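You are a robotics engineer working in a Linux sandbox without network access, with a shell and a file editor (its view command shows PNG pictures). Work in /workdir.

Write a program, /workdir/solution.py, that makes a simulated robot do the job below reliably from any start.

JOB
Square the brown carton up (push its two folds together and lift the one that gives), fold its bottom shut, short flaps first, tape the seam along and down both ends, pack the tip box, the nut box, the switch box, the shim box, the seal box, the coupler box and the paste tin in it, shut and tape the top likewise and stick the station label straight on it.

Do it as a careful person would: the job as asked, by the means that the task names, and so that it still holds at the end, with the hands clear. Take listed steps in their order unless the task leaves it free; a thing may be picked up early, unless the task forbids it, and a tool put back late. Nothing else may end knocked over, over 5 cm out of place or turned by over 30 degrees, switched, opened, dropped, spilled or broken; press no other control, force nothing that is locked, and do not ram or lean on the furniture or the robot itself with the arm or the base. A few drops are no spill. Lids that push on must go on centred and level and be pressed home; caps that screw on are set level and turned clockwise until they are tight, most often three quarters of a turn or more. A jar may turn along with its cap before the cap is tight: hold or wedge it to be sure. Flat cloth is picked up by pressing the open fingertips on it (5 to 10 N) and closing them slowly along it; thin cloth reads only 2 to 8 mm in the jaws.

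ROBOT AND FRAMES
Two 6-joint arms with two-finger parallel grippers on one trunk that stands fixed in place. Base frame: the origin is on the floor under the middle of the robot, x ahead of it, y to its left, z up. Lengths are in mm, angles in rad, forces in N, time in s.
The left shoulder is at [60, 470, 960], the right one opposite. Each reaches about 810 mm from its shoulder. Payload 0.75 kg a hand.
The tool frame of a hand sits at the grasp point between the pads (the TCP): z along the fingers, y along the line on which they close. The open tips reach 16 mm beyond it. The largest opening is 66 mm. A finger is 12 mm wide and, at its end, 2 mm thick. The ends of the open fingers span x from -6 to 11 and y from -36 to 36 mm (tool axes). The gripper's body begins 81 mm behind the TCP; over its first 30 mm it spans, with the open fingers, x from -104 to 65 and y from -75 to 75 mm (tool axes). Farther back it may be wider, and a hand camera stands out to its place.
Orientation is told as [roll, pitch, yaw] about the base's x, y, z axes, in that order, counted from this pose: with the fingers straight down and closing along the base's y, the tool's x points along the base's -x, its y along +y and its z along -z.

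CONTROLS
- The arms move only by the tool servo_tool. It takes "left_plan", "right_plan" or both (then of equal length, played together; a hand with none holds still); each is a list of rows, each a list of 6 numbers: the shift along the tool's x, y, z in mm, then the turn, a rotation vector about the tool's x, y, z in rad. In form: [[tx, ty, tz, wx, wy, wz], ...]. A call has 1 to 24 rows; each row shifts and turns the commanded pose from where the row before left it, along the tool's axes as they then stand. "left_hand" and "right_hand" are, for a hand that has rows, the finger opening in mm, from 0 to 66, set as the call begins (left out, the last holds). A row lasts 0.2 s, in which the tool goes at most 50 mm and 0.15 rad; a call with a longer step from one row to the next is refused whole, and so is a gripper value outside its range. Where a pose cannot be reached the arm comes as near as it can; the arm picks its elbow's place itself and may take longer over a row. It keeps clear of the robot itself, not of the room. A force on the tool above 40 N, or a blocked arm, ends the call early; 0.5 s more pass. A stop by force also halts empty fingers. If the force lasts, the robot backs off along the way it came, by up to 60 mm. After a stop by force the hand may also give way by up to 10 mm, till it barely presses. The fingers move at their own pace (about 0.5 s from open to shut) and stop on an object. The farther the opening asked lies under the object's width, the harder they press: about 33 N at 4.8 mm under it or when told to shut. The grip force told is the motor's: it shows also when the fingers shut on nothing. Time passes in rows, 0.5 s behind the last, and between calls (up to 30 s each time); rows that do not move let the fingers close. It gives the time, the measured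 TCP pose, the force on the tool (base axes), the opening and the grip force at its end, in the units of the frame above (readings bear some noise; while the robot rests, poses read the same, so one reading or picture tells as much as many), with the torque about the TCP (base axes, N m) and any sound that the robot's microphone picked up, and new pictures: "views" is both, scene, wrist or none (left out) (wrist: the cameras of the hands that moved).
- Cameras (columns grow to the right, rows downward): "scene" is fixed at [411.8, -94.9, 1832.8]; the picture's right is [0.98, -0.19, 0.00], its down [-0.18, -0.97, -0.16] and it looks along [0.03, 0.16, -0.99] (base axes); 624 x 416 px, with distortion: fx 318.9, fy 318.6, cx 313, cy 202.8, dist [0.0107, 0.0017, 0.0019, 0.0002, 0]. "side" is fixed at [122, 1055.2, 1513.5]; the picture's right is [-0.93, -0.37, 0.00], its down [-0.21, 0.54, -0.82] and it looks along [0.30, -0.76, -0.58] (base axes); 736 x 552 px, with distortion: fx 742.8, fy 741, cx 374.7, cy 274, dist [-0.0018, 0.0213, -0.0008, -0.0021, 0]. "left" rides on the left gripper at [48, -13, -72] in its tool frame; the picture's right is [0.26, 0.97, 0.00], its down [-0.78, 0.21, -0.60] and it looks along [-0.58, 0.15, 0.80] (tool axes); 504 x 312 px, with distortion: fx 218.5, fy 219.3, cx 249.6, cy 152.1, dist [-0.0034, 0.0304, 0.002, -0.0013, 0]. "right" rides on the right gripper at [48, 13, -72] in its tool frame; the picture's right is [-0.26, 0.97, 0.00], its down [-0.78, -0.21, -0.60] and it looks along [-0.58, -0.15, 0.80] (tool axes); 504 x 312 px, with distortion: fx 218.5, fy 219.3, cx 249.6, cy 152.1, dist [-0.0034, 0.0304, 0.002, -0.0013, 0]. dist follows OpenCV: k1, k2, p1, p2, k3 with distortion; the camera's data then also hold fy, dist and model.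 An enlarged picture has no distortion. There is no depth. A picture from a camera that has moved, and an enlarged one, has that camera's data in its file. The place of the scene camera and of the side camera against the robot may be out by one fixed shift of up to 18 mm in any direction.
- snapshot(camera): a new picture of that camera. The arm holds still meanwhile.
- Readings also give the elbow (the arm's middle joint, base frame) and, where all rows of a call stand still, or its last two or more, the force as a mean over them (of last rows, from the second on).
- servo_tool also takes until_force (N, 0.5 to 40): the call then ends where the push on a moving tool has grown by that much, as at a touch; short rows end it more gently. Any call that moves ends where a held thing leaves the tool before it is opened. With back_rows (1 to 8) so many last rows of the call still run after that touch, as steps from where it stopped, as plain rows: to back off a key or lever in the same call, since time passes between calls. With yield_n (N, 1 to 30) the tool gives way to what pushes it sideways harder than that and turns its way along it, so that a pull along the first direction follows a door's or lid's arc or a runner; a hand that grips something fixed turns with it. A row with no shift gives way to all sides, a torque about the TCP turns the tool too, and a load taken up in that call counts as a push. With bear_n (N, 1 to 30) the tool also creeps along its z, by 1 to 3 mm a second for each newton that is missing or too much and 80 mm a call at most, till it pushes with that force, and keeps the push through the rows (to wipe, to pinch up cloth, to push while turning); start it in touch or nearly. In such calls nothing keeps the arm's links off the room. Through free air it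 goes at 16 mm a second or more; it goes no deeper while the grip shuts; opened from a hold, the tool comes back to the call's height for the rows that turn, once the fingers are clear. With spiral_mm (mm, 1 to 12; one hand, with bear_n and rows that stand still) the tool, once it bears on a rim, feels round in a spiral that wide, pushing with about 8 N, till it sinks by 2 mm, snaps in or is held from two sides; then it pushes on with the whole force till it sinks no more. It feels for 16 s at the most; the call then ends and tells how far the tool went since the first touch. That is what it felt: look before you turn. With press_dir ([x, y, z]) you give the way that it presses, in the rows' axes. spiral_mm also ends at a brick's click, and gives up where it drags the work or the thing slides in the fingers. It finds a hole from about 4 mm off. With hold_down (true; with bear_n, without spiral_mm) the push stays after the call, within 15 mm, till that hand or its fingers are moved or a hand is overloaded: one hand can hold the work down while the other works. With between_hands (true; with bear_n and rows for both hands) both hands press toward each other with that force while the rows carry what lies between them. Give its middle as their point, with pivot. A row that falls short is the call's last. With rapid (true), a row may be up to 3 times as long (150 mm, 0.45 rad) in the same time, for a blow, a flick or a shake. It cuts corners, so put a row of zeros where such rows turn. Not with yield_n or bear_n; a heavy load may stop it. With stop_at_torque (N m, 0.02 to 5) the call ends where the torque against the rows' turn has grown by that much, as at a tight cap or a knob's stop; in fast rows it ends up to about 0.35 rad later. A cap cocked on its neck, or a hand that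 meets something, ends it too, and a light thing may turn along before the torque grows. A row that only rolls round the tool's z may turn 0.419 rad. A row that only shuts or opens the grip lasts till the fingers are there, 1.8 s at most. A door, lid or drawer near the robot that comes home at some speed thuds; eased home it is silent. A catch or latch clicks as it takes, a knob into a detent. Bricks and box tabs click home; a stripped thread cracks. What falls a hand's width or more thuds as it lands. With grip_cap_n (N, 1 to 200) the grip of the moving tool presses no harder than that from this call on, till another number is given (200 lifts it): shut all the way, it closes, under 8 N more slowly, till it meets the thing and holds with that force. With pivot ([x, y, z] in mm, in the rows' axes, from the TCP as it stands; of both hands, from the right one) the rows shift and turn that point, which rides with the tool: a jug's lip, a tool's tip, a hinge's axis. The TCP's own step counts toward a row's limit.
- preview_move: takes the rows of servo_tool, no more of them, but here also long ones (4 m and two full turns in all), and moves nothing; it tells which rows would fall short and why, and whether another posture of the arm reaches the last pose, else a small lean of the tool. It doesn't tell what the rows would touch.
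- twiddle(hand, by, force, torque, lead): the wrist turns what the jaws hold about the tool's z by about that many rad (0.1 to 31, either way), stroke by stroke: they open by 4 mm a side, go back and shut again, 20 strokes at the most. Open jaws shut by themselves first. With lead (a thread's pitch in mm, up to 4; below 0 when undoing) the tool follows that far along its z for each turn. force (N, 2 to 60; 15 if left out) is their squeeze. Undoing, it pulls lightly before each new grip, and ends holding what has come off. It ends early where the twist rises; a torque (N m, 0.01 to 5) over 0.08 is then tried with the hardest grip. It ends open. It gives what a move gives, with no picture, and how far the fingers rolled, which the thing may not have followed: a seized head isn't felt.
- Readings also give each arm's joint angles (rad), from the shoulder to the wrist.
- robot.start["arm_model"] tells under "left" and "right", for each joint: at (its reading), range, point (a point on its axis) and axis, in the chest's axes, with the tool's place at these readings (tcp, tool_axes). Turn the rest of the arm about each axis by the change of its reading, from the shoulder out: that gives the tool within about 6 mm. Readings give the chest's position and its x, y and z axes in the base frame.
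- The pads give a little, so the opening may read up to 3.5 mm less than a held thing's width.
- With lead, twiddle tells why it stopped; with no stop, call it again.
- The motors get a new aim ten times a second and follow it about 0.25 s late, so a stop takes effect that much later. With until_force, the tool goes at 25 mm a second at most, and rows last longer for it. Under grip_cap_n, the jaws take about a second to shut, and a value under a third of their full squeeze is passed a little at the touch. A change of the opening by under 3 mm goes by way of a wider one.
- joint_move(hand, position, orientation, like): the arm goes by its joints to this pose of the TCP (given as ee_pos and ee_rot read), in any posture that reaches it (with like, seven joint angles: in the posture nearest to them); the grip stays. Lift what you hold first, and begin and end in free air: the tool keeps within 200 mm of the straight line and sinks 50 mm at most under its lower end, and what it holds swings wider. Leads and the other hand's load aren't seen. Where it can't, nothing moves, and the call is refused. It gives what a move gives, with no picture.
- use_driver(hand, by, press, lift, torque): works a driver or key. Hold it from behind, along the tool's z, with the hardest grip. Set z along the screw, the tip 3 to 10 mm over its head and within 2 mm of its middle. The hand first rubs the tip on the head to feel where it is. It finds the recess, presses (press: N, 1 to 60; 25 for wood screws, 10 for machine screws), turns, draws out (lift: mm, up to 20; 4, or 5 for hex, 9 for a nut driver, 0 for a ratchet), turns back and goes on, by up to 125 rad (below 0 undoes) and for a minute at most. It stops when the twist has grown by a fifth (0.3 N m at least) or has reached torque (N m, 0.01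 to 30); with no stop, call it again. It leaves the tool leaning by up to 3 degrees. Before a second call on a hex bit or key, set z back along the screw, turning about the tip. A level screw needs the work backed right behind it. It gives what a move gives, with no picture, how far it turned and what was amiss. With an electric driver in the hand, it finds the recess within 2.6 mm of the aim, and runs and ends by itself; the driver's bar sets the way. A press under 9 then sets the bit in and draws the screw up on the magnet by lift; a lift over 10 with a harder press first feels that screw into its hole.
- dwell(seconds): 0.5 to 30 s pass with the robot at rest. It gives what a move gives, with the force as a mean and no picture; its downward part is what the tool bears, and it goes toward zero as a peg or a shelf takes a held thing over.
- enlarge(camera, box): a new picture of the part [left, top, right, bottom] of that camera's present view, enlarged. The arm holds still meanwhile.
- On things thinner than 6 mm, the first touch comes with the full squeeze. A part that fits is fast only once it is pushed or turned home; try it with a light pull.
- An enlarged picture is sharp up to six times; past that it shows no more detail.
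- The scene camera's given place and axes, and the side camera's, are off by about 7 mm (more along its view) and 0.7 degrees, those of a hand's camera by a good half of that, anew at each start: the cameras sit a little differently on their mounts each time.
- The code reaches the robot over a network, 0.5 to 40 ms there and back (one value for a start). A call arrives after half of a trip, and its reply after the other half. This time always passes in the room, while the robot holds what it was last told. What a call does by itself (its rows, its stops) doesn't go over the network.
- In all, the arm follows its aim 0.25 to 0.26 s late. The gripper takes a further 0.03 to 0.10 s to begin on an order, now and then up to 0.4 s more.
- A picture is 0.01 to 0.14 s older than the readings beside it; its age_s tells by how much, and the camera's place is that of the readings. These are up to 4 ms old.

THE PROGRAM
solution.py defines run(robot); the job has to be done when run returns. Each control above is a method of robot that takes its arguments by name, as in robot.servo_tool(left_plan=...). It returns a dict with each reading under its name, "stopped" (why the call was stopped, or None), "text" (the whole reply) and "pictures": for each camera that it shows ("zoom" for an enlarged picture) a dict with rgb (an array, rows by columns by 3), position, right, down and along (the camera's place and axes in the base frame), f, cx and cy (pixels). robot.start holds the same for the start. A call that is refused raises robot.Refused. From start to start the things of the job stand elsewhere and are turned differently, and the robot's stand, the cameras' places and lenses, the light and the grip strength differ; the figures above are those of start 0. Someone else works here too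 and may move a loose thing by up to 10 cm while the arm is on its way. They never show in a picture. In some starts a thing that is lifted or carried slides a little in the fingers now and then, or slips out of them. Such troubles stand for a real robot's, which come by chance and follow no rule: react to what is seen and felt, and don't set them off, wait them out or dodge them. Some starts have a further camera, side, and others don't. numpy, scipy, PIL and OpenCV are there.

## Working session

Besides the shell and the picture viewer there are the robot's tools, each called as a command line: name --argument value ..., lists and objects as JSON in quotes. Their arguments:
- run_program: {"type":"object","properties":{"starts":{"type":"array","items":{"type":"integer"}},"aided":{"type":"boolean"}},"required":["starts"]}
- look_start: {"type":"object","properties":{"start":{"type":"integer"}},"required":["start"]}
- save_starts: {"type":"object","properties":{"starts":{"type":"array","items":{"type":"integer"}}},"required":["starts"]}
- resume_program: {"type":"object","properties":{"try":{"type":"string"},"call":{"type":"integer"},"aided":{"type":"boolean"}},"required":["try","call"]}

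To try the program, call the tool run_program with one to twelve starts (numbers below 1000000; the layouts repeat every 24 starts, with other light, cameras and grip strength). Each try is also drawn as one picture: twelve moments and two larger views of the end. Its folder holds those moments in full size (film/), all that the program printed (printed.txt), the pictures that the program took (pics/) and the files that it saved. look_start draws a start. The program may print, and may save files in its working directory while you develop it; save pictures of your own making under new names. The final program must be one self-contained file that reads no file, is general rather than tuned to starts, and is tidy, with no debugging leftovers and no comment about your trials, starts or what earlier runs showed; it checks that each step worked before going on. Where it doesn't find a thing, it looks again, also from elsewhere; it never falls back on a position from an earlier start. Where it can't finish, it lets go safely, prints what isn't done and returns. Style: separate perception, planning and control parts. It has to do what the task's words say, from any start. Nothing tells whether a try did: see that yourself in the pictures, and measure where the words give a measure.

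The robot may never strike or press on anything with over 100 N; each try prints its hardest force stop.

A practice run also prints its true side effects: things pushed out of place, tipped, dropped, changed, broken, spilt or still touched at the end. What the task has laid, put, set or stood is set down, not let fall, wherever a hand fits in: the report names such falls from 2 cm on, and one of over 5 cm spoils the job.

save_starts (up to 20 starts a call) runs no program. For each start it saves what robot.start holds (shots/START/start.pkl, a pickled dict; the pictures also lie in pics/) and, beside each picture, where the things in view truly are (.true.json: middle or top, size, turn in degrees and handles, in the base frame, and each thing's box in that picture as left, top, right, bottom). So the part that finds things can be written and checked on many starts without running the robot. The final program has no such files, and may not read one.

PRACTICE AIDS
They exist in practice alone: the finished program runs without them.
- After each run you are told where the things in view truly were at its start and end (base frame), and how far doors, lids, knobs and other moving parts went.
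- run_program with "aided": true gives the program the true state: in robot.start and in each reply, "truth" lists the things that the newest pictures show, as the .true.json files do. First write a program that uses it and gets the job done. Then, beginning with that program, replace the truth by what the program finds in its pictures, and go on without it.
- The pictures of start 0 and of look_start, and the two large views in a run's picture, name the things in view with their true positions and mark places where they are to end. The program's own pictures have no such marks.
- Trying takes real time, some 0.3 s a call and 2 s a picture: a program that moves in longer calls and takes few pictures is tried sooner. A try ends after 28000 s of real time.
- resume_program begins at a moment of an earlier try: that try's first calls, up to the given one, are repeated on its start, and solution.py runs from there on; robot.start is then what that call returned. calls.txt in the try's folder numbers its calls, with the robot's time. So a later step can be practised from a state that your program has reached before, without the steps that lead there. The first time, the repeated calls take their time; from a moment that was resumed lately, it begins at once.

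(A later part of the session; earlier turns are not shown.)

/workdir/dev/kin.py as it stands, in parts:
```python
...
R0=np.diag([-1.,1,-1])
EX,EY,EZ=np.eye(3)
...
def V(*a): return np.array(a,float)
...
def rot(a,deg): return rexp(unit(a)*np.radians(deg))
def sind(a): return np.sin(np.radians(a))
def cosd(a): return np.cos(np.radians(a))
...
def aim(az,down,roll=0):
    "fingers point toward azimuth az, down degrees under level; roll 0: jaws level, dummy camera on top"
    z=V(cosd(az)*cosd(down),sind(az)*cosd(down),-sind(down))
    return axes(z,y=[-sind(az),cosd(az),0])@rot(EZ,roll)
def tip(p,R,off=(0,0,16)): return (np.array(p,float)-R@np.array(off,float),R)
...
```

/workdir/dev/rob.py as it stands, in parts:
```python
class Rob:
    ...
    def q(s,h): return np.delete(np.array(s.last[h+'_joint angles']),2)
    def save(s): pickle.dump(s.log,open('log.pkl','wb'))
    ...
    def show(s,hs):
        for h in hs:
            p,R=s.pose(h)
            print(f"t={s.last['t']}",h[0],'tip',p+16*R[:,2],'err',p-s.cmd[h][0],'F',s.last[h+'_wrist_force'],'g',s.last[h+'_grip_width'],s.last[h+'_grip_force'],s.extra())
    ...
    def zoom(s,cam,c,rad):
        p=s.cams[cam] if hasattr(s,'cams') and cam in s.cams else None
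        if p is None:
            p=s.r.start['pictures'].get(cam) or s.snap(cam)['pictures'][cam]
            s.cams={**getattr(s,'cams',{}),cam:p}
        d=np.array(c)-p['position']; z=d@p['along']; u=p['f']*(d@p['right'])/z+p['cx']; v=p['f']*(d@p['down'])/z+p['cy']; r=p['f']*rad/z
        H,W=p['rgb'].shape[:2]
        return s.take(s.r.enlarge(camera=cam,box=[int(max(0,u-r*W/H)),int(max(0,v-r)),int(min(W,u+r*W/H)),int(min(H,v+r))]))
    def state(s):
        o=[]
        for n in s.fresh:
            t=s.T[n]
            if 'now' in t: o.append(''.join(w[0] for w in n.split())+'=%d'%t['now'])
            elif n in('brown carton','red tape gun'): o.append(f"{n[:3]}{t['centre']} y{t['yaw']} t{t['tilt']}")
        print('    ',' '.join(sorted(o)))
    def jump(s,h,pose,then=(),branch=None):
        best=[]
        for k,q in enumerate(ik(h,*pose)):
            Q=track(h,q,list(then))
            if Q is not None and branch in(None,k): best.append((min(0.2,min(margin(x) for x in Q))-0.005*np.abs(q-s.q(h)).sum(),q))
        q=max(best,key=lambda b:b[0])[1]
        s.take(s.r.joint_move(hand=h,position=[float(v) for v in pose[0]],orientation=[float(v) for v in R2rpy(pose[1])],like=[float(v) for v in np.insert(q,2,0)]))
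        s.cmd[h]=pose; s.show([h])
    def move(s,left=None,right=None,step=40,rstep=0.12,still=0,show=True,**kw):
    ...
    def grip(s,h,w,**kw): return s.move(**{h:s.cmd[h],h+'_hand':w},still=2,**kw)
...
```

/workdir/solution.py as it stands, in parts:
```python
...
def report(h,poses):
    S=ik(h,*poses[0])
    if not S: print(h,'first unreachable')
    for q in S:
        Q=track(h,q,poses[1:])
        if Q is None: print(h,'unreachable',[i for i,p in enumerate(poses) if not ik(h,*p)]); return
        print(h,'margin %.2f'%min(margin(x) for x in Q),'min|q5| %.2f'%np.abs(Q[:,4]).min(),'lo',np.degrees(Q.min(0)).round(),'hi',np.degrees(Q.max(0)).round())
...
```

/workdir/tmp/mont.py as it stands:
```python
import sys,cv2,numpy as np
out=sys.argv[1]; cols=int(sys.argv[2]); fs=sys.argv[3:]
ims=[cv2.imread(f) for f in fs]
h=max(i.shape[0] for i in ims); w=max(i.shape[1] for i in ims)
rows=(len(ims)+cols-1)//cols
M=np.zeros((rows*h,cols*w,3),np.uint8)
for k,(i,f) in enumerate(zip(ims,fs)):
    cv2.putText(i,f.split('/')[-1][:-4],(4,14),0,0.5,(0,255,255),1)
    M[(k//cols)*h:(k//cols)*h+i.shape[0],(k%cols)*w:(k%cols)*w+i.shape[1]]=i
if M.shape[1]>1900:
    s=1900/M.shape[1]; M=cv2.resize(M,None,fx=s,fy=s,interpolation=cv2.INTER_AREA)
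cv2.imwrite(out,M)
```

View /workdir/tmp/a.png

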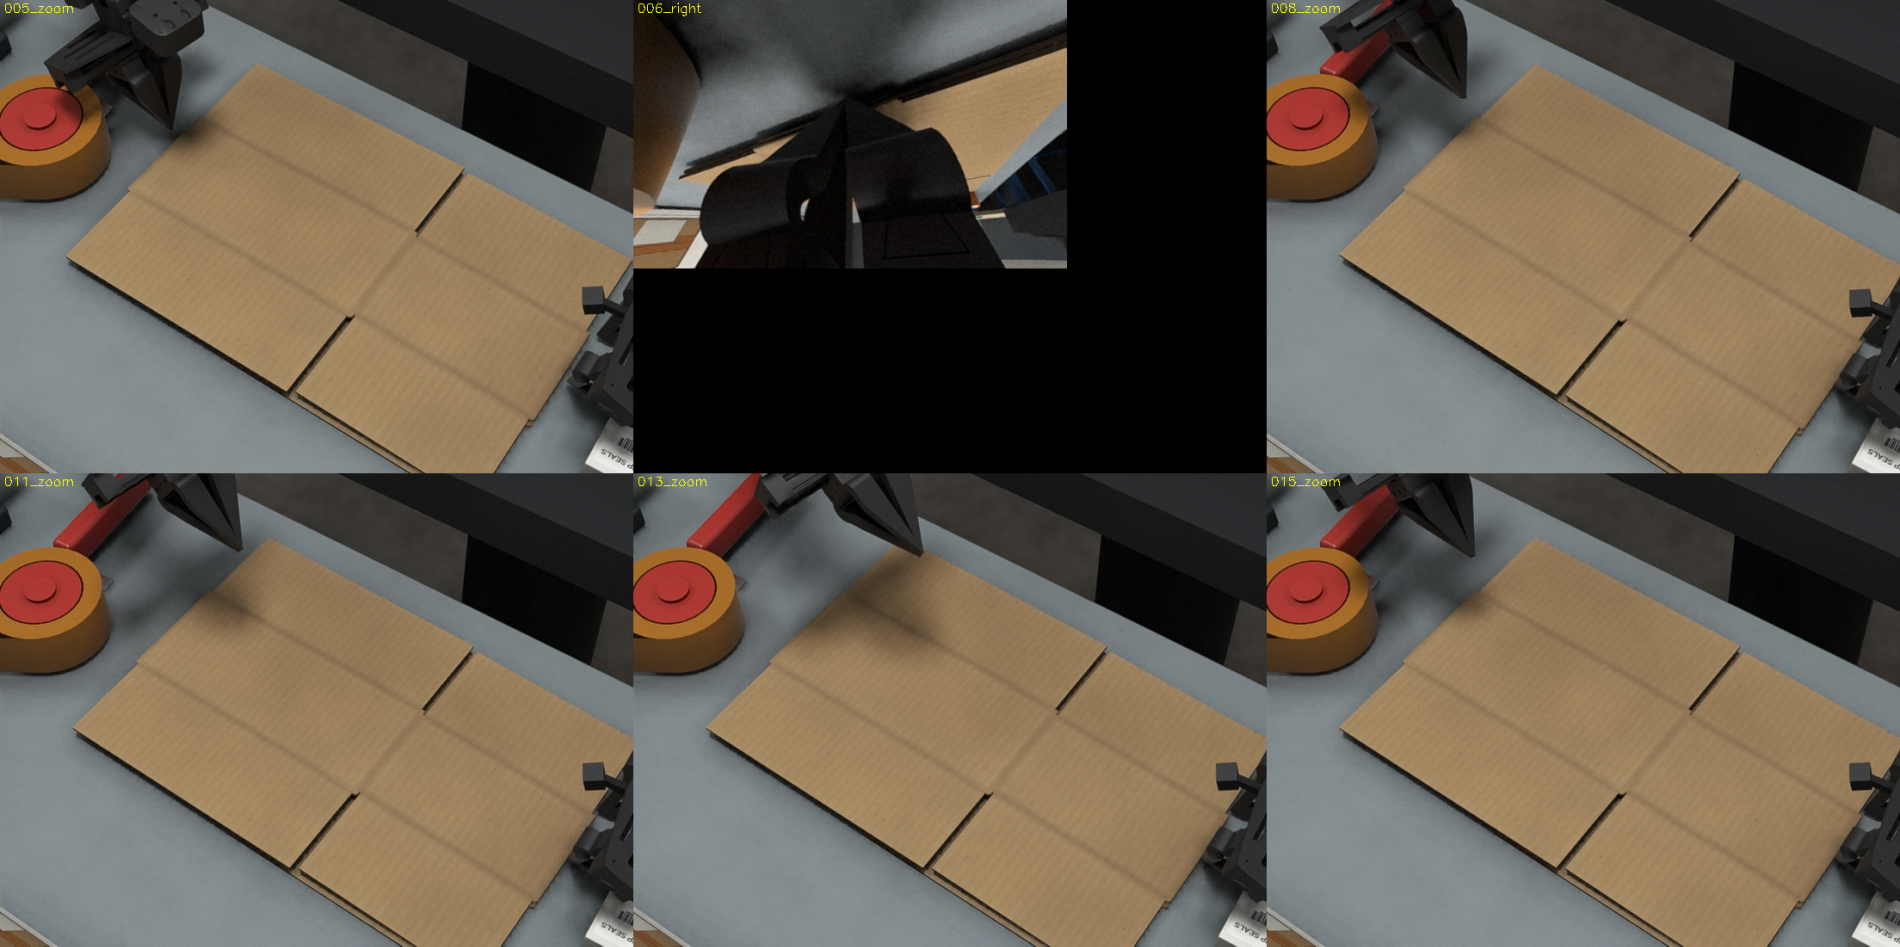

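```bash
cd /workdir; cat > dev/e3.py <<'E'
RL=aim(90,107); 
def rp(a,ext=0):
    return tip(V(390,-15-(170+ext)*cosd(a),741+(170+ext)*sind(a))+V(0,-sind(a),-cosd(a))*3,aim(80,68-0.6*a))
def run(robot):
    r=Rob(robot)
    r.jump('left',tip([400,240,800],RL))
    R=aim(80,68)
    r.jump('right',tip([390,-205,800],R)); r.grip('right',0)
    r.move(left=tip([400,236,746],RL),right=tip([390,-200,744],R),left_hand=50)
    r.move(left=tip([400,222,744],RL),right=tip([390,-184,743],R),step=5)
    r.zoom('side',[413,0,780],200); r.state()
    r.move(right=[rp(a,e) for a,e in((4,-1),(10,-2),(15,-4))],step=5)
    r.zoom('side',[413,0,780],200); r.state(); r.show(['left'])
    r.move(right=[rp(a,-8) for a in(20,30,40,50)],step=10)
    r.zoom('side',[413,0,780],200); r.state(); r.show(['left'])
    r.move(right=[rp(a,-8) for a in(60,70)],step=10)
    r.zoom('side',[413,0,780],200); r.state(); r.show(['left'])
    r.move(right=[rp(a,-8) for a in(60,50,40,30,20)],step=10)
    r.zoom('side',[413,0,780],200); r.state(); r.show(['left'])
    r.save()
E
./mk e3.py; sed -i 's/1900/1500/g' tmp/mont.py
```

```text
(no output)
```

run_program --starts '[12]' --aided true

```text
start 12: the program ran to its end; ended at 20 s after 14 calls; force stops 1, the hardest at 43 N; side effects: spares is still touched; picture: runs/007_start12/film.png
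truly, at the start (base frame, mm): brown carton middle [413.0, 105.0, 742.0], turned -90.0 degrees; tip box middle [298.0, 305.0, 756.0], turned -87.0 degrees; brown carton inside top [368.0, 105.0, 828.0], turned -90.0 degrees; nut box middle [298.0, 410.0, 758.0], turned -94.0 degrees; switch box middle [378.0, 305.0, 754.0], turned -92.0 degrees; shim box middle [378.0, 410.0, 751.0], turned -85.0 degrees; seal box middle [458.0, 305.0, 755.0], turned -88.0 degrees; coupler box middle [458.0, 410.0, 755.0], turned -93.0 degrees; paste tin middle [538.0, 330.0, 757.0], turned -90.0 degrees; station label middle [403.0, -445.0, 815.0], turned -90.0 degrees; brown carton back bottom flap middle [319.0, -65.0, 752.0], turned to 0.0 degrees (shut 90.0, open 0.0); brown carton back wall middle [413.0, -65.0, 752.0], turned to 178.0 degrees (shut 90.0, open 0.0); brown carton front bottom flap middle [319.0, 105.0, 742.0], turned to 0.0 degrees (shut 90.0, open 0.0); brown carton left bottom flap middle [323.0, 140.0, 749.0], turned to 0.0 degrees (shut 90.0, open 0.0); brown carton left wall middle [413.0, 140.0, 749.0], turned to 2.0 degrees (shut 90.0, open 0.0); brown carton left top flap middle [503.0, 140.0, 749.0], turned to 0.0 degrees (shut 90.0, open 0.0)
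truly, at the end (base frame, mm): brown carton middle [416.0, 104.0, 742.0], turned -87.0 degrees; tip box middle [298.0, 305.0, 756.0], turned -87.0 degrees; brown carton inside top [371.0, 102.0, 828.0], turned -87.0 degrees; nut box middle [298.0, 410.0, 758.0], turned -94.0 degrees; switch box middle [378.0, 305.0, 754.0], turned -92.0 degrees; shim box middle [378.0, 410.0, 751.0], turned -85.0 degrees; seal box middle [458.0, 305.0, 755.0], turned -88.0 degrees; coupler box middle [458.0, 410.0, 755.0], turned -93.0 degrees; paste tin middle [538.0, 330.0, 757.0], turned -90.0 degrees; station label middle [403.0, -445.0, 815.0], turned -90.0 degrees; brown carton left wall middle [414.0, 141.0, 764.0], turned to 12.6 degrees (shut 90.0, open 0.0); brown carton right wall middle [427.0, -99.0, 760.0], turned to 12.6 degrees (shut 90.0, open 0.0); brown carton right bottom flap middle [337.0, -104.0, 760.0], turned to -0.0 degrees (shut 90.0, open 0.0); brown carton left bottom flap middle [324.0, 137.0, 764.0], turned to 0.0 degrees (shut 90.0, open 0.0); red tape gun middle [431.0, -288.0, 769.0], turned 5.0 degrees; brown carton back wall middle [425.0, -62.0, 783.0], turned to 167.4 degrees (shut 90.0, open 0.0)
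truly, parts that move: brown carton back bottom flap turns from 90 (shut) to 0 (open) degrees: 0 at the start, 0 to 0 on the way, 0 at the end; brown carton back wall turns from 90 (shut) to 0 (open) degrees: 178 at the start, 116.2 to 178 on the way, 167.4 at the end; brown carton front bottom flap turns from 90 (shut) to 0 (open) degrees: 0 at the start, 0 to 0 on the way, -0 at the end; brown carton left bottom flap turns from 90 (shut) to 0 (open) degrees: 0 at the start, 0 to 0 on the way, 0 at the end; brown carton left wall turns from 90 (shut) to 0 (open) degrees: 2 at the start, 2 to 63.8 on the way, 12.6 at the end; brown carton left top flap turns from 90 (shut) to 0 (open) degrees: 0 at the start, 0 to 0 on the way, 0 at the end; brown carton front top flap turns from 90 (shut) to 0 (open) degrees: 0 at the start, 0 to 0 on the way, 0 at the end; brown carton right top flap turns from 90 (shut) to 0 (open) degrees: -0 at the start, -0 to -0 on the way, -0 at the end
t=1.7 l tip [398.3 240.2 798.4] err [-1.6  0.1 -1.6] F [0.9, 0.1, 3.1] g 66.0 0.1 
t=4.2 r tip [ 385.  -206.8  787.9] err [ -4.6  -1.5 -11.9] F [7.7, 4.8, -4.3] g 66.0 0.1 
t=5.8 r tip [ 385.  -207.1  788.1] err [ -4.7  -1.9 -11.7] F [7.0, 4.5, -3.9] g 0.0 16.8 
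t=6.7 l tip [397.4 237.8 745.5] err [-2.5  1.7 -0.5] F [0.6, -0.3, 3.4] g 50.0 0.1 
t=6.7 r tip [ 386.6 -201.8  742.1] err [-3.4 -1.7 -1.8] F [-1.1, -2.0, 7.4] g 0.0 16.9 
t=8.4 l tip [396.  232.4 742.4] err [0. 0. 0.] F [-0.7, -0.2, -0.9] g 50.0 0.0 ['stopped in row 4 (right hand): the force on the tool passed its limit at 43 N (the readings are from after the stop); the commanded pose is now the measured one']
t=8.4 r tip [ 387.5 -200.7  741.9] err [0. 0. 0.] F [-4.4, -3.3, 8.8] g 0.0 0.0 ['stopped in row 4 (right hand): the force on the tool passed its limit at 43 N (the readings are from after the stop); the commanded pose is now the measured one']
     bbf=0 bro[411.0, 103.0, 742.0] y-89.0 t0 bw=178 lbf=0 ltf=0 lw=2 red[431.0, -288.0, 769.0] y5.0 t0
t=11.3 r tip [ 392.  -183.1  774. ] err [ 2.  -6.8 -6.9] F [7.1, 1.9, -6.1] g 0.0 0.1 
     bbf=0 bro[414.0, 107.0, 750.0] y-89.0 t4 bw=178 lbf=0 ltf=0 lw=2 red[431.0, -288.0, 769.0] y5.0 t0
t=11.3 l tip [397.9 235.4 741.8] err [ 1.8  3.  -0.5] F [1.1, 2.4, 2.0] g 50.0 0.0 
t=14.2 r tip [ 397.4 -132.   855.8] err [  7.2 -10.3  -7. ] F [5.3, -0.7, -3.4] g 0.0 0.0 
     bbf=0 bro[421.0, 115.0, 743.0] y-88.0 t1 bw=139 fbf=0 lbf=0 ltf=0 lw=40
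t=14.2 l tip [403.9 244.9 742. ] err [ 7.7 12.4 -0.3] F [0.6, 6.2, 4.5] g 50.0 0.1 
t=16.0 r tip [395.6 -82.1 894.1] err [ 5.4 -8.8  2. ] F [-4.8, -7.3, 6.0] g 0.0 0.0 
     bbf=0 bro[421.0, 114.0, 742.0] y-88.0 t0 bw=116 lbf=0 ltf=0 lw=63 rtf=0
t=16.0 l tip [403.8 244.8 742.1] err [ 7.6 12.3 -0.2] F [1.3, 6.2, 3.4] g 50.1 0.0 
t=19.6 r tip [ 388.5 -172.   795.8] err [-1.4 -3.7  2.2] F [-5.0, -3.9, 2.0] g 0.0 0.1 
     bbf=0 bro[416.0, 104.0, 742.0] y-87.0 t0 bw=167 lbf=0 ltf=0 lw=12 red[431.0, -288.0, 769.0] y5.0 t0
t=19.6 l tip [396.9 233.2 742.4] err [0.8 0.8 0.1] F [-0.5, 0.7, 1.7] g 50.0 0.0
```

```bash
cd /workdir; ./sh
```

```text
22:30
runs/007_start12
```

View /workdir/tmp/a.png

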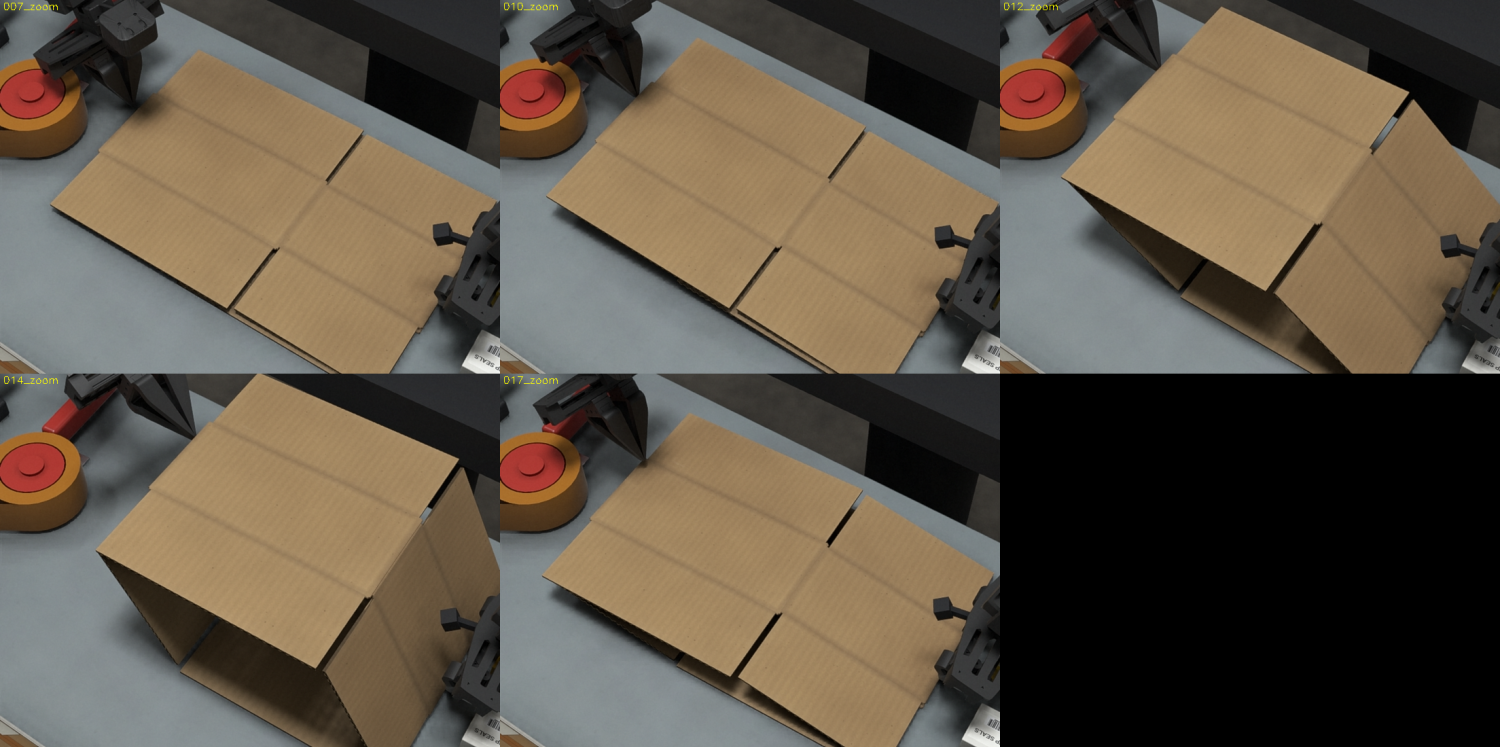

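```bash
cd /workdir; cat runs/007_start12/calls.txt | tr '\n' ';'; cat > dev/e4.py <<'E'
def geo(a,yl,tilt,lean):
    "a wall angle, hinge right-bottom at yl-240 on table, front wall tilted up by tilt"
    H=V(403,yl-240,742)
    L=H+V(0,cosd(tilt),sind(tilt))*240+V(0,10,2)
    b=a-tilt
    Rr=H+V(0,-cosd(b),sind(b))*158+V(0,-sind(b),-cosd(b))*0
    return tip(L,aim(-90,90-lean,180)),tip(Rr,aim(80,26))
W=[(64,225,0,17),(70,180,0,30),(80,150,0,40),(90,140,0,45)]
def run(robot):
    r=Rob(robot)
    G=[geo(*w) for w in W]
    r.move(left=[g[0] for g in G],right=[g[1] for g in G],step=10,right_hand=50)
    r.zoom('side',[413,0,820],220); r.state()
    for a in (75,60,45,30):
        b=a; Rr=V(403,-100,742)+V(0,-cosd(b),sind(b))*150+V(0,-sind(b),-cosd(b))*6
        r.move(right=tip(Rr,aim(80,26+(90-a)*.6)),step=10)
        r.zoom('side',[413,0,820],220); r.state()
    r.save()
E
./mk e4.py;  python3 -c "
from solution import *
G=[geo(*w) for w in W]
print(G[0][0][1],aim(90,107))
report('left',[g[0] for g in G]); report('right',[g[1] for g in G])
"
```

```text
1 1.7 s joint_move;2 4.2 s joint_move;3 5.8 s servo_tool;4 6.7 s servo_tool;5 8.4 s servo_tool;6 8.5 s enlarge;7 11.3 s servo_tool;8 11.4 s enlarge;9 14.2 s servo_tool;10 14.2 s enlarge;11 16.0 s servo_tool;12 16.0 s enlarge;13 19.6 s servo_tool;14 19.6 s enlarge;[[ 0.  -1.   0. ]
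 [-1.  -0.  -0.3]
 [ 0.3  0.  -1. ]] [[-0.  -1.  -0. ]
 [-1.   0.  -0.3]
 [ 0.3  0.  -1. ]]
left margin 0.55 min|q5| 0.56 lo [ 26.  30. 112.  29.  32.  44.] hi [ 27.  38. 113.  83.  40.  93.]
left margin 0.42 min|q5| 0.56 lo [  26.   30.  112. -151.  -40. -136.] hi [ 27.  38. 113. -97. -32. -87.]
right margin 0.66 min|q5| 0.76 lo [  28.   20.  117.  101.   44. -137.] hi [  32.   24.  121.  106.   47. -134.]
right margin 0.81 min|q5| 0.76 lo [ 28.  20. 117. -79. -47.  43.] hi [ 32.  24. 121. -74. -44.  46.]
```

resume_program --try "runs/007_start12" --call 11 --aided true

```text
start 12: the program ran to its end; ended at 25 s after 11 calls; force stops 1, the hardest at 43 N; side effects: spares right bottom is still touched; spares switch is still touched; picture: runs/008_start12/film.png
truly, at the start (base frame, mm): brown carton middle [413.0, 105.0, 742.0], turned -90.0 degrees; tip box middle [298.0, 305.0, 756.0], turned -87.0 degrees; brown carton inside top [368.0, 105.0, 828.0], turned -90.0 degrees; nut box middle [298.0, 410.0, 758.0], turned -94.0 degrees; switch box middle [378.0, 305.0, 754.0], turned -92.0 degrees; shim box middle [378.0, 410.0, 751.0], turned -85.0 degrees; seal box middle [458.0, 305.0, 755.0], turned -88.0 degrees; coupler box middle [458.0, 410.0, 755.0], turned -93.0 degrees; paste tin middle [538.0, 330.0, 757.0], turned -90.0 degrees; station label middle [403.0, -445.0, 815.0], turned -90.0 degrees; brown carton back bottom flap middle [319.0, -65.0, 752.0], turned to 0.0 degrees (shut 90.0, open 0.0); brown carton back wall middle [413.0, -65.0, 752.0], turned to 178.0 degrees (shut 90.0, open 0.0); brown carton front bottom flap middle [319.0, 105.0, 742.0], turned to 0.0 degrees (shut 90.0, open 0.0); brown carton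 left bottom flap middle [323.0, 140.0, 749.0], turned to 0.0 degrees (shut 90.0, open 0.0); brown carton left wall middle [413.0, 140.0, 749.0], turned to 2.0 degrees (shut 90.0, open 0.0); brown carton left top flap middle [503.0, 140.0, 749.0], turned to 0.0 degrees (shut 90.0, open 0.0)
truly, at the end (base frame, mm): brown carton middle [428.0, 24.0, 742.0], turned -92.0 degrees; tip box middle [298.0, 305.0, 756.0], turned -87.0 degrees; brown carton inside top [384.0, 26.0, 828.0], turned -92.0 degrees; nut box middle [298.0, 410.0, 758.0], turned -94.0 degrees; switch box middle [386.0, 288.0, 754.0], turned -89.0 degrees; shim box middle [378.0, 410.0, 751.0], turned -85.0 degrees; seal box middle [458.0, 305.0, 755.0], turned -88.0 degrees; coupler box middle [458.0, 410.0, 755.0], turned -93.0 degrees; paste tin middle [538.0, 330.0, 757.0], turned -90.0 degrees; station label middle [403.0, -445.0, 815.0], turned -90.0 degrees; brown carton left wall middle [430.0, 80.0, 800.0], turned to 40.2 degrees (shut 90.0, open 0.0); brown carton right wall middle [421.0, -162.0, 797.0], turned to 40.2 degrees (shut 90.0, open 0.0); red tape gun middle [431.0, -288.0, 769.0], turned 5.0 degrees; brown carton left bottom flap middle [341.0, 84.0, 800.0], turned to 0.0 degrees (shut 90.0, open 0.0); brown carton right bottom flap middle [331.0, -158.0, 797.0], turned to 0.2 degrees (shut 90.0, open 0.0); brown carton back wall middle [423.0, -106.0, 855.0], turned to 139.8 degrees (shut 90.0, open 0.0)
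truly, parts that move: brown carton back bottom flap turns from 90 (shut) to 0 (open) degrees: 0 at the start, 0 to 0 on the way, 0 at the end; brown carton back wall turns from 90 (shut) to 0 (open) degrees: 178 at the start, 77.6 to 178 on the way, 139.8 at the end; brown carton front bottom flap turns from 90 (shut) to 0 (open) degrees: 0 at the start, 0 to 0.7 on the way, 0.7 at the end; brown carton left bottom flap turns from 90 (shut) to 0 (open) degrees: 0 at the start, 0 to 0 on the way, 0 at the end; brown carton left wall turns from 90 (shut) to 0 (open) degrees: 2 at the start, 2 to 102.5 on the way, 40.2 at the end; brown carton left top flap turns from 90 (shut) to 0 (open) degrees: 0 at the start, 0 to 0 on the way, 0 at the end; brown carton front top flap turns from 90 (shut) to 0 (open) degrees: 0 at the start, 0 to 0 on the way, 0 at the end; brown carton right bottom flap turns from 90 (shut) to 0 (open) degrees: -0 at the start, -0 to 0.2 on the way, 0.2 at the end
t=18.9 l tip [410.9 144.2 763.8] err [ 7.3 -5.6 19.6] F [-11.1, 12.2, 36.5] g 50.0 0.0 
t=18.9 r tip [398.1 -95.5 897.8] err [-4.7  4.5 -2.2] F [-4.9, -5.0, 2.6] g 49.5 0.1 
     bro[412.0, 10.0, 756.0] y-94.0 t6 lbf=0 ltf=0 lw=102 rbf=0 rtf=0 rw=102
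t=20.6 r tip [ 398.6 -135.5  877.1] err [-4.   9.  -8.3] F [5.6, 2.6, -4.4] g 49.6 0.4 
     bro[414.0, 9.0, 756.0] y-94.0 t6 bw=92 lbf=0 ltf=0 lw=87 rbf=0 rtf=0
t=22.0 r tip [ 396.6 -171.7  861.6] err [-6.   8.4 -7.3] F [7.3, 3.0, -4.3] g 49.6 0.1 
     bro[415.0, 7.0, 761.0] y-94.0 t8 bw=116 lbf=0 ltf=0 lw=63 rbf=0 rtf=0
t=23.5 r tip [ 396.3 -202.4  839.5] err [-6.4  7.8 -4.4] F [-3.4, -1.8, -0.6] g 49.6 0.1 
     bro[428.0, 23.0, 742.0] y-92.0 t0 bw=130 lbf=0 ltf=0 lw=50 rbf=0 red[431.0, -288.0, 769.0] y5.0 t0
t=24.9 r tip [ 397.8 -225.3  810.9] err [-5.   7.5 -0.9] F [-6.0, -3.3, 2.0] g 49.6 0.1 
     bro[428.0, 24.0, 742.0] y-92.0 t0 bw=139 lbf=0 lw=40 rbf=0 red[431.0, -288.0, 769.0] y5.0 t0 rtf=0
```

```bash
cd /workdir; ./sh
```

```text
22:34
runs/008_start12
```

View /workdir/tmp/a.png

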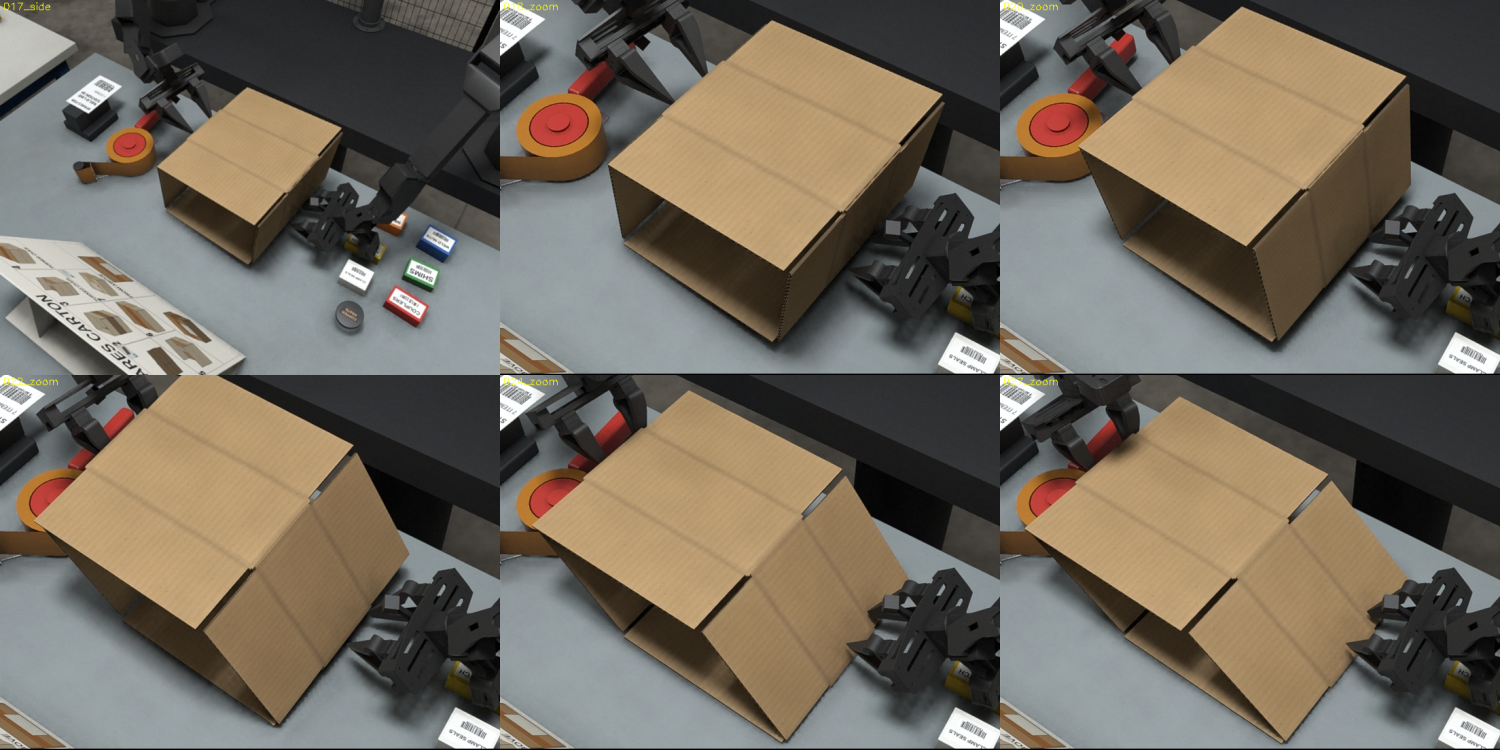

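```bash
cd /workdir; cat > tmp/cam.py <<'E'
import json,numpy as np,cv2,pickle
np.set_printoptions(precision=1,suppress=True,linewidth=200)
def load(f):
    p={k:(np.array(v,float) if isinstance(v,list) else v) for k,v in json.load(open(f+'.json')).items()}
    p['rgb']=cv2.imread(f+'.png')[:,:,::-1].copy(); return p
def back(p,u,v,z):
    d=p['along']+p['right']*(u-p['cx'])/p['f']+p['down']*(v-p['cy'])/p.get('fy',p['f'])
    return p['position']+d*(z-p['position'][2])/d[2]
def proj(p,X):
    d=np.array(X)-p['position']; z=d@p['along']; x=d@p['right']/z; y=d@p['down']/z
    if 'dist' in p:
        k1,k2,p1,p2,k3=p['dist']; r2=x*x+y*y; f=1+k1*r2+k2*r2*r2
        x,y=x*f+2*p1*x*y+p2*(r2+2*x*x),y*f+p1*(r2+2*y*y)+2*p2*x*y
    return np.stack([p['f']*x+p['cx'],p.get('fy',p['f'])*y+p['cy']],-1)
E
cat > tmp/g.py <<'E'
from cam import *
L=pickle.load(open('runs/008_start12/log.pkl','rb'))
for l in L[:5]: print(l.get('t'),[(t['name'],t['now']) for t in l.get('truth',[]) if 'wall' in t['name']])
print([t for t in L[-1]['truth'] if 'gun' in t['name'] or t['name']=='brown carton'])
p=load('runs/005_start1/pics/014_zoom')
a=np.radians(-9); R=np.array([[np.cos(a),-np.sin(a),0],[np.sin(a),np.cos(a),0],[0,0,1]])
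ims=[]
for z in (797,784,742):
    X,Y=np.meshgrid(np.arange(-180,180,.25),np.arange(70,-70,-.25))
    P=np.stack([X,Y,0*X],-1)@R.T+[422,-289,z]
    uv=proj(p,P).astype(np.float32); im=cv2.remap(p['rgb'][:,:,::-1],uv[...,0],uv[...,1],2)
    for x in range(-180,180,10):
        for y in range(-70,70,10): cv2.circle(im,((x+180)*4,(70-y)*4),2 if x%50==0 and y%50==0 else 1,(0,255,0),-1)
    ims.append(im)
cv2.imwrite('tmp/a.png',np.vstack([np.hstack([ims[1][:,:580],ims[0][:,580:]]),ims[2]]))
E
python3 tmp/g.py
```

```text
16.0 [('brown carton left wall', 63.8), ('brown carton back wall', 116.2)]
18.9 [('brown carton left wall', 102.4), ('brown carton back wall', 77.6)]
None [('brown carton left wall', 102.5), ('brown carton back wall', 77.6)]
None [('brown carton right wall', 102.5), ('brown carton left wall', 102.5)]
20.6 [('brown carton right wall', 87.7), ('brown carton left wall', 87.7)]
[{'name': 'brown carton', 'centre': [428.0, 24.0, 742.0], 'size': [240.0, 101.0, 4.0], 'yaw': -92.0, 'tilt': 0, 'foot_top_z': [740.0, 743.0]}, {'name': 'red tape gun', 'centre': [431.0, -288.0, 769.0], 'size': [307.0, 125.0, 58.0], 'yaw': 5.0, 'tilt': 0, 'foot_top_z': [740.0, 798.0], 'handles': [[340.0, -313.0, 769.0]]}]
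```

View /workdir/tmp/a.png

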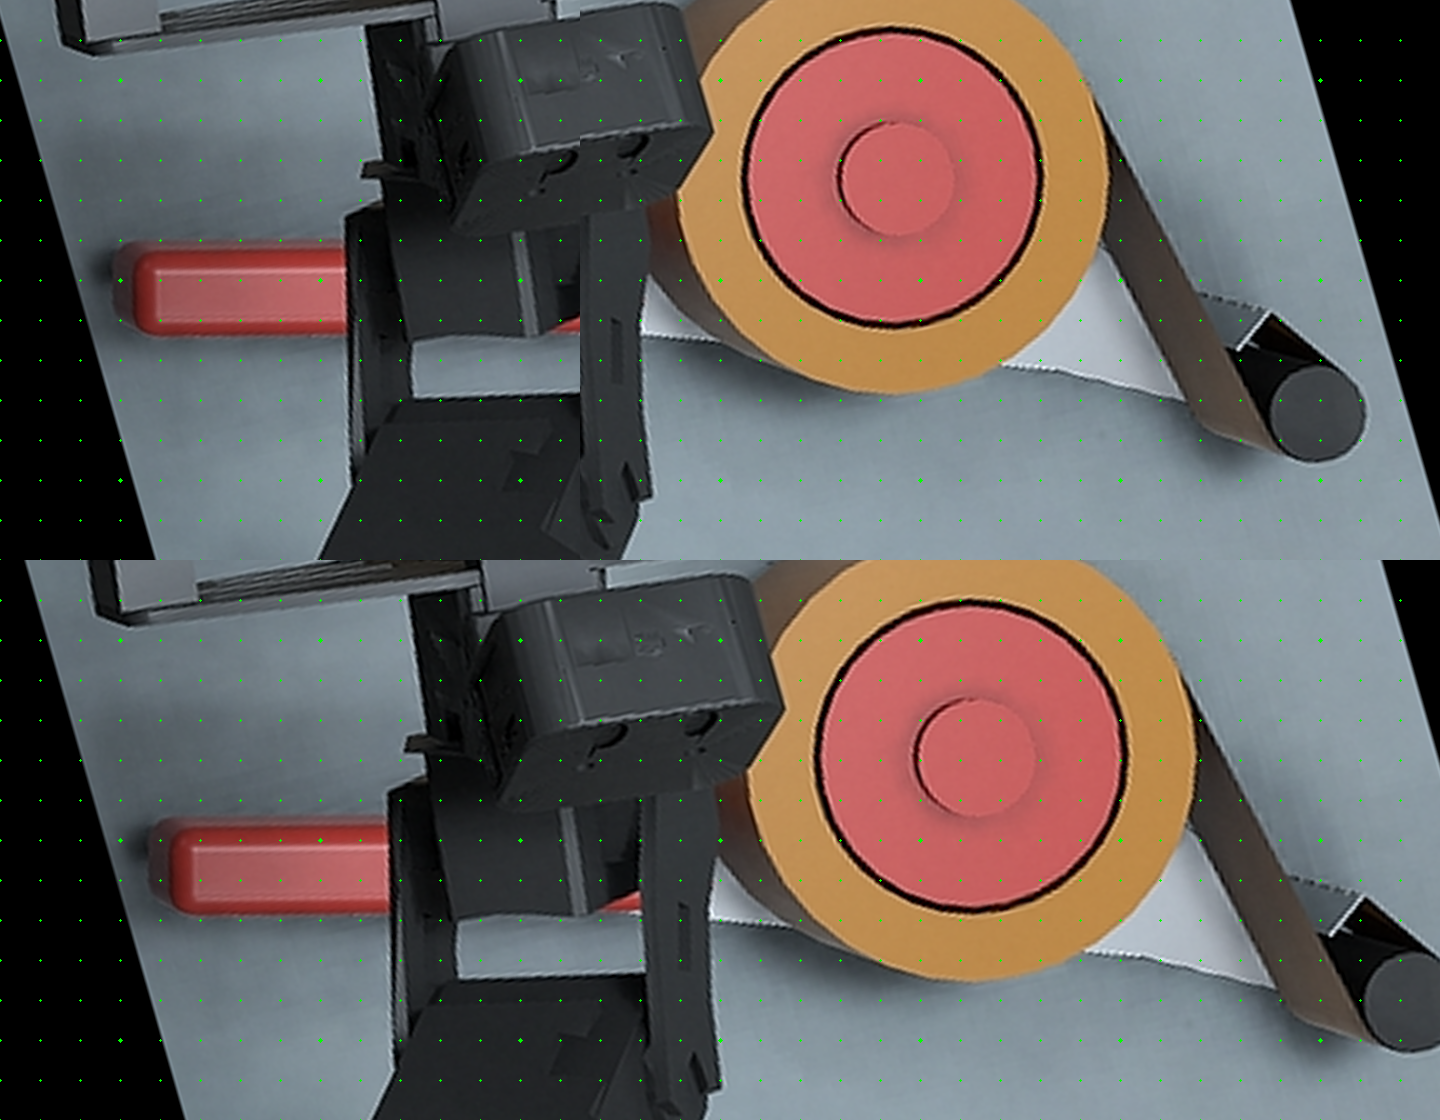

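```bash
cd /workdir
cat > dev/e5.py <<'E'
GRIP=V(-188,32,1)
def gun2tool(P,G): return (P+G@GRIP,G@R0)
def gunR(az,phi):
    a=V(cosd(az),sind(az),0); t=np.cross(EZ,a)
    x=-EZ*cosd(phi)+t*sind(phi)
    return np.column_stack([x,np.cross(-a,x),-a])
AZ=65
def run(robot):
    r=Rob(robot)
    G=rot(EZ,5); P=V(431,-288,769)+G@V(142.2,-50.3,0)
    r.move(right=gun2tool(P+V(0,0,90),G),left=tip([400,190,790],aim(-40,70)),right_hand=50)
    r.move(right=gun2tool(P+V(0,0,2),G),left=tip([400,190,744],aim(-40,70)),step=15,still=3)
    r.grip('right',0,views='wrist'); r.zoom('side',[430,-290,800],150); r.state()
    r.move(right=gun2tool(P+V(0,0,100),G),step=15,still=3,views='wrist')
    r.zoom('side',[430,-290,870],150); r.state()
    r.move(right=gun2tool(P+V(0,0,260),G))
    path=[gun2tool(V(500,-60,z),gunR(AZ,0)) for z in(830,770)]
    r.jump('right',path[0],path[1:]+[gun2tool(V(400,-10,770),gunR(AZ,f)) for f in(-50,60)]); print(r.q('right'))
    r.move(right=path[0],still=3,views='wrist')
    r.zoom('side',[460,-60,900],200); r.state(); print(r.T['red tape gun'])
    r.save()
E
./mk e5.py
```

```text
(no output)
```

run_program --starts '[12]' --aided true

```text
start 12: the program ran to its end; ended at 15 s after 10 calls; force stops 0; side effects: spares left is still touched; spares gun is still touched; spares gun does not stay where it was left; picture: runs/009_start12/film.png
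truly, at the start (base frame, mm): brown carton middle [413.0, 105.0, 742.0], turned -90.0 degrees; tip box middle [298.0, 305.0, 756.0], turned -87.0 degrees; brown carton inside top [368.0, 105.0, 828.0], turned -90.0 degrees; nut box middle [298.0, 410.0, 758.0], turned -94.0 degrees; switch box middle [378.0, 305.0, 754.0], turned -92.0 degrees; shim box middle [378.0, 410.0, 751.0], turned -85.0 degrees; seal box middle [458.0, 305.0, 755.0], turned -88.0 degrees; coupler box middle [458.0, 410.0, 755.0], turned -93.0 degrees; paste tin middle [538.0, 330.0, 757.0], turned -90.0 degrees; station label middle [403.0, -445.0, 815.0], turned -90.0 degrees; brown carton back bottom flap middle [319.0, -65.0, 752.0], turned to 0.0 degrees (shut 90.0, open 0.0); brown carton back wall middle [413.0, -65.0, 752.0], turned to 178.0 degrees (shut 90.0, open 0.0); brown carton front bottom flap middle [319.0, 105.0, 742.0], turned to 0.0 degrees (shut 90.0, open 0.0); brown carton left bottom flap middle [323.0, 140.0, 749.0], turned to 0.0 degrees (shut 90.0, open 0.0); brown carton left wall middle [413.0, 140.0, 749.0], turned to 2.0 degrees (shut 90.0, open 0.0); brown carton left top flap middle [503.0, 140.0, 749.0], turned to 0.0 degrees (shut 90.0, open 0.0)
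truly, at the end (base frame, mm): brown carton middle [414.0, 104.0, 742.0], turned -90.0 degrees; tip box middle [298.0, 305.0, 756.0], turned -87.0 degrees; brown carton inside top [369.0, 104.0, 828.0], turned -90.0 degrees; nut box middle [298.0, 410.0, 758.0], turned -94.0 degrees; switch box middle [378.0, 305.0, 754.0], turned -92.0 degrees; shim box middle [378.0, 410.0, 751.0], turned -85.0 degrees; seal box middle [458.0, 305.0, 755.0], turned -88.0 degrees; coupler box middle [458.0, 410.0, 755.0], turned -93.0 degrees; paste tin middle [538.0, 330.0, 757.0], turned -90.0 degrees; station label middle [403.0, -445.0, 815.0], turned -90.0 degrees; brown carton left wall middle [414.0, 139.0, 749.0], turned to 2.0 degrees (shut 90.0, open 0.0); red tape gun middle [564.0, -52.0, 969.0], turned 66.0 degrees; brown carton left bottom flap middle [324.0, 139.0, 748.0], turned to 0.0 degrees (shut 90.0, open 0.0); brown carton left top flap middle [504.0, 139.0, 749.0], turned to 0.0 degrees (shut 90.0, open 0.0); brown carton front bottom flap middle [320.0, 104.0, 742.0], turned to 0.0 degrees (shut 90.0, open 0.0); brown carton front top flap middle [507.0, 104.0, 742.0], turned to -0.0 degrees (shut 90.0, open 0.0)
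truly, parts that move: brown carton back bottom flap turns from 90 (shut) to 0 (open) degrees: 0 at the start, 0 to 0 on the way, 0 at the end; brown carton back wall turns from 90 (shut) to 0 (open) degrees: 178 at the start, 178 to 178 on the way, 178 at the end; brown carton front bottom flap turns from 90 (shut) to 0 (open) degrees: 0 at the start, 0 to 0 on the way, 0 at the end; brown carton left bottom flap turns from 90 (shut) to 0 (open) degrees: 0 at the start, 0 to 0 on the way, 0 at the end; brown carton left wall turns from 90 (shut) to 0 (open) degrees: 2 at the start, 2 to 2 on the way, 2 at the end; brown carton left top flap turns from 90 (shut) to 0 (open) degrees: 0 at the start, 0 to 0 on the way, 0 at the end; brown carton front top flap turns from 90 (shut) to 0 (open) degrees: 0 at the start, 0 to 0 on the way, -0 at the end
t=2.4 l tip [400.7 191.7 792.7] err [0.7 1.6 2.8] F [-4.6, 4.2, 2.3] g 66.0 0.1 
t=2.4 r tip [ 389.9 -305.8  847.5] err [2.8 4.1 3.5] F [-0.3, -0.2, 3.7] g 50.0 0.1 
t=4.8 l tip [403.4 189.2 752.6] err [ 3.2 -0.7  8.6] F [-1.5, 1.6, 8.2] g 65.9 0.0 
t=4.8 r tip [ 389.3 -307.   759.2] err [2.2 3.  3.2] F [0.9, -0.2, 3.0] g 50.0 0.2 
t=6.1 r tip [ 389.  -306.5  758.7] err [1.9 3.4 2.7] F [1.7, 0.9, 10.2] g 21.9 23.3 
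     bro[413.0, 104.0, 742.0] y-90.0 t0 fbf=0 ftf=0 lbf=0 ltf=0 lw=2 red[432.0, -285.0, 769.0] y4.0 t0
t=8.7 r tip [ 378.9 -310.9  840.8] err [ -7.5  -0.7 -13.2] F [0.3, 0.6, -10.5] g 21.8 21.6 
     bro[413.0, 104.0, 742.0] y-90.0 t0 fbf=0 ftf=0 lbf=0 ltf=0 lw=2 red[419.0, -289.0, 830.0] y5.0 t26
t=10.1 r tip [ 383.8 -308.6  999.3] err [ -2.6   1.6 -14.7] F [2.3, 0.8, -9.1] g 21.8 22.8 
solution.py:154: UserWarning: Gimbal lock detected. Setting third angle to zero since it is not possible to uniquely determine all angles.
  r.jump('right',path[0],path[1:]+[gun2tool(V(400,-10,770),gunR(AZ,f)) for f in(-50,60)]); print(r.q('right'))
t=13.6 r tip [ 535.3  -60.9 1004.5] err [ -0.1  -1.  -13. ] F [-0.2, -0.1, -1.1] g 21.8 22.8 
[0.5 0.5 1.7 2.2 0.8 0.7]
t=14.9 r tip [ 535.1  -60.8 1004. ] err [ -0.3  -0.9 -13.5] F [-0.2, 0.0, -1.0] g 21.8 22.8 
     bro[414.0, 104.0, 742.0] y-90.0 t0 fbf=0 ftf=0 lbf=0 ltf=0 lw=2 red[564.0, -52.0, 969.0] y66.0 t132
{'name': 'red tape gun', 'centre': [564.0, -52.0, 969.0], 'size': [307.0, 125.0, 58.0], 'yaw': 66.0, 'tilt': 132, 'foot_top_z': [834.0, 1103.0], 'handles': [[522.0, -102.0, 1038.0]]}
```

```bash
cd /workdir; ./sh
```

```text
22:37
runs/009_start12
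```

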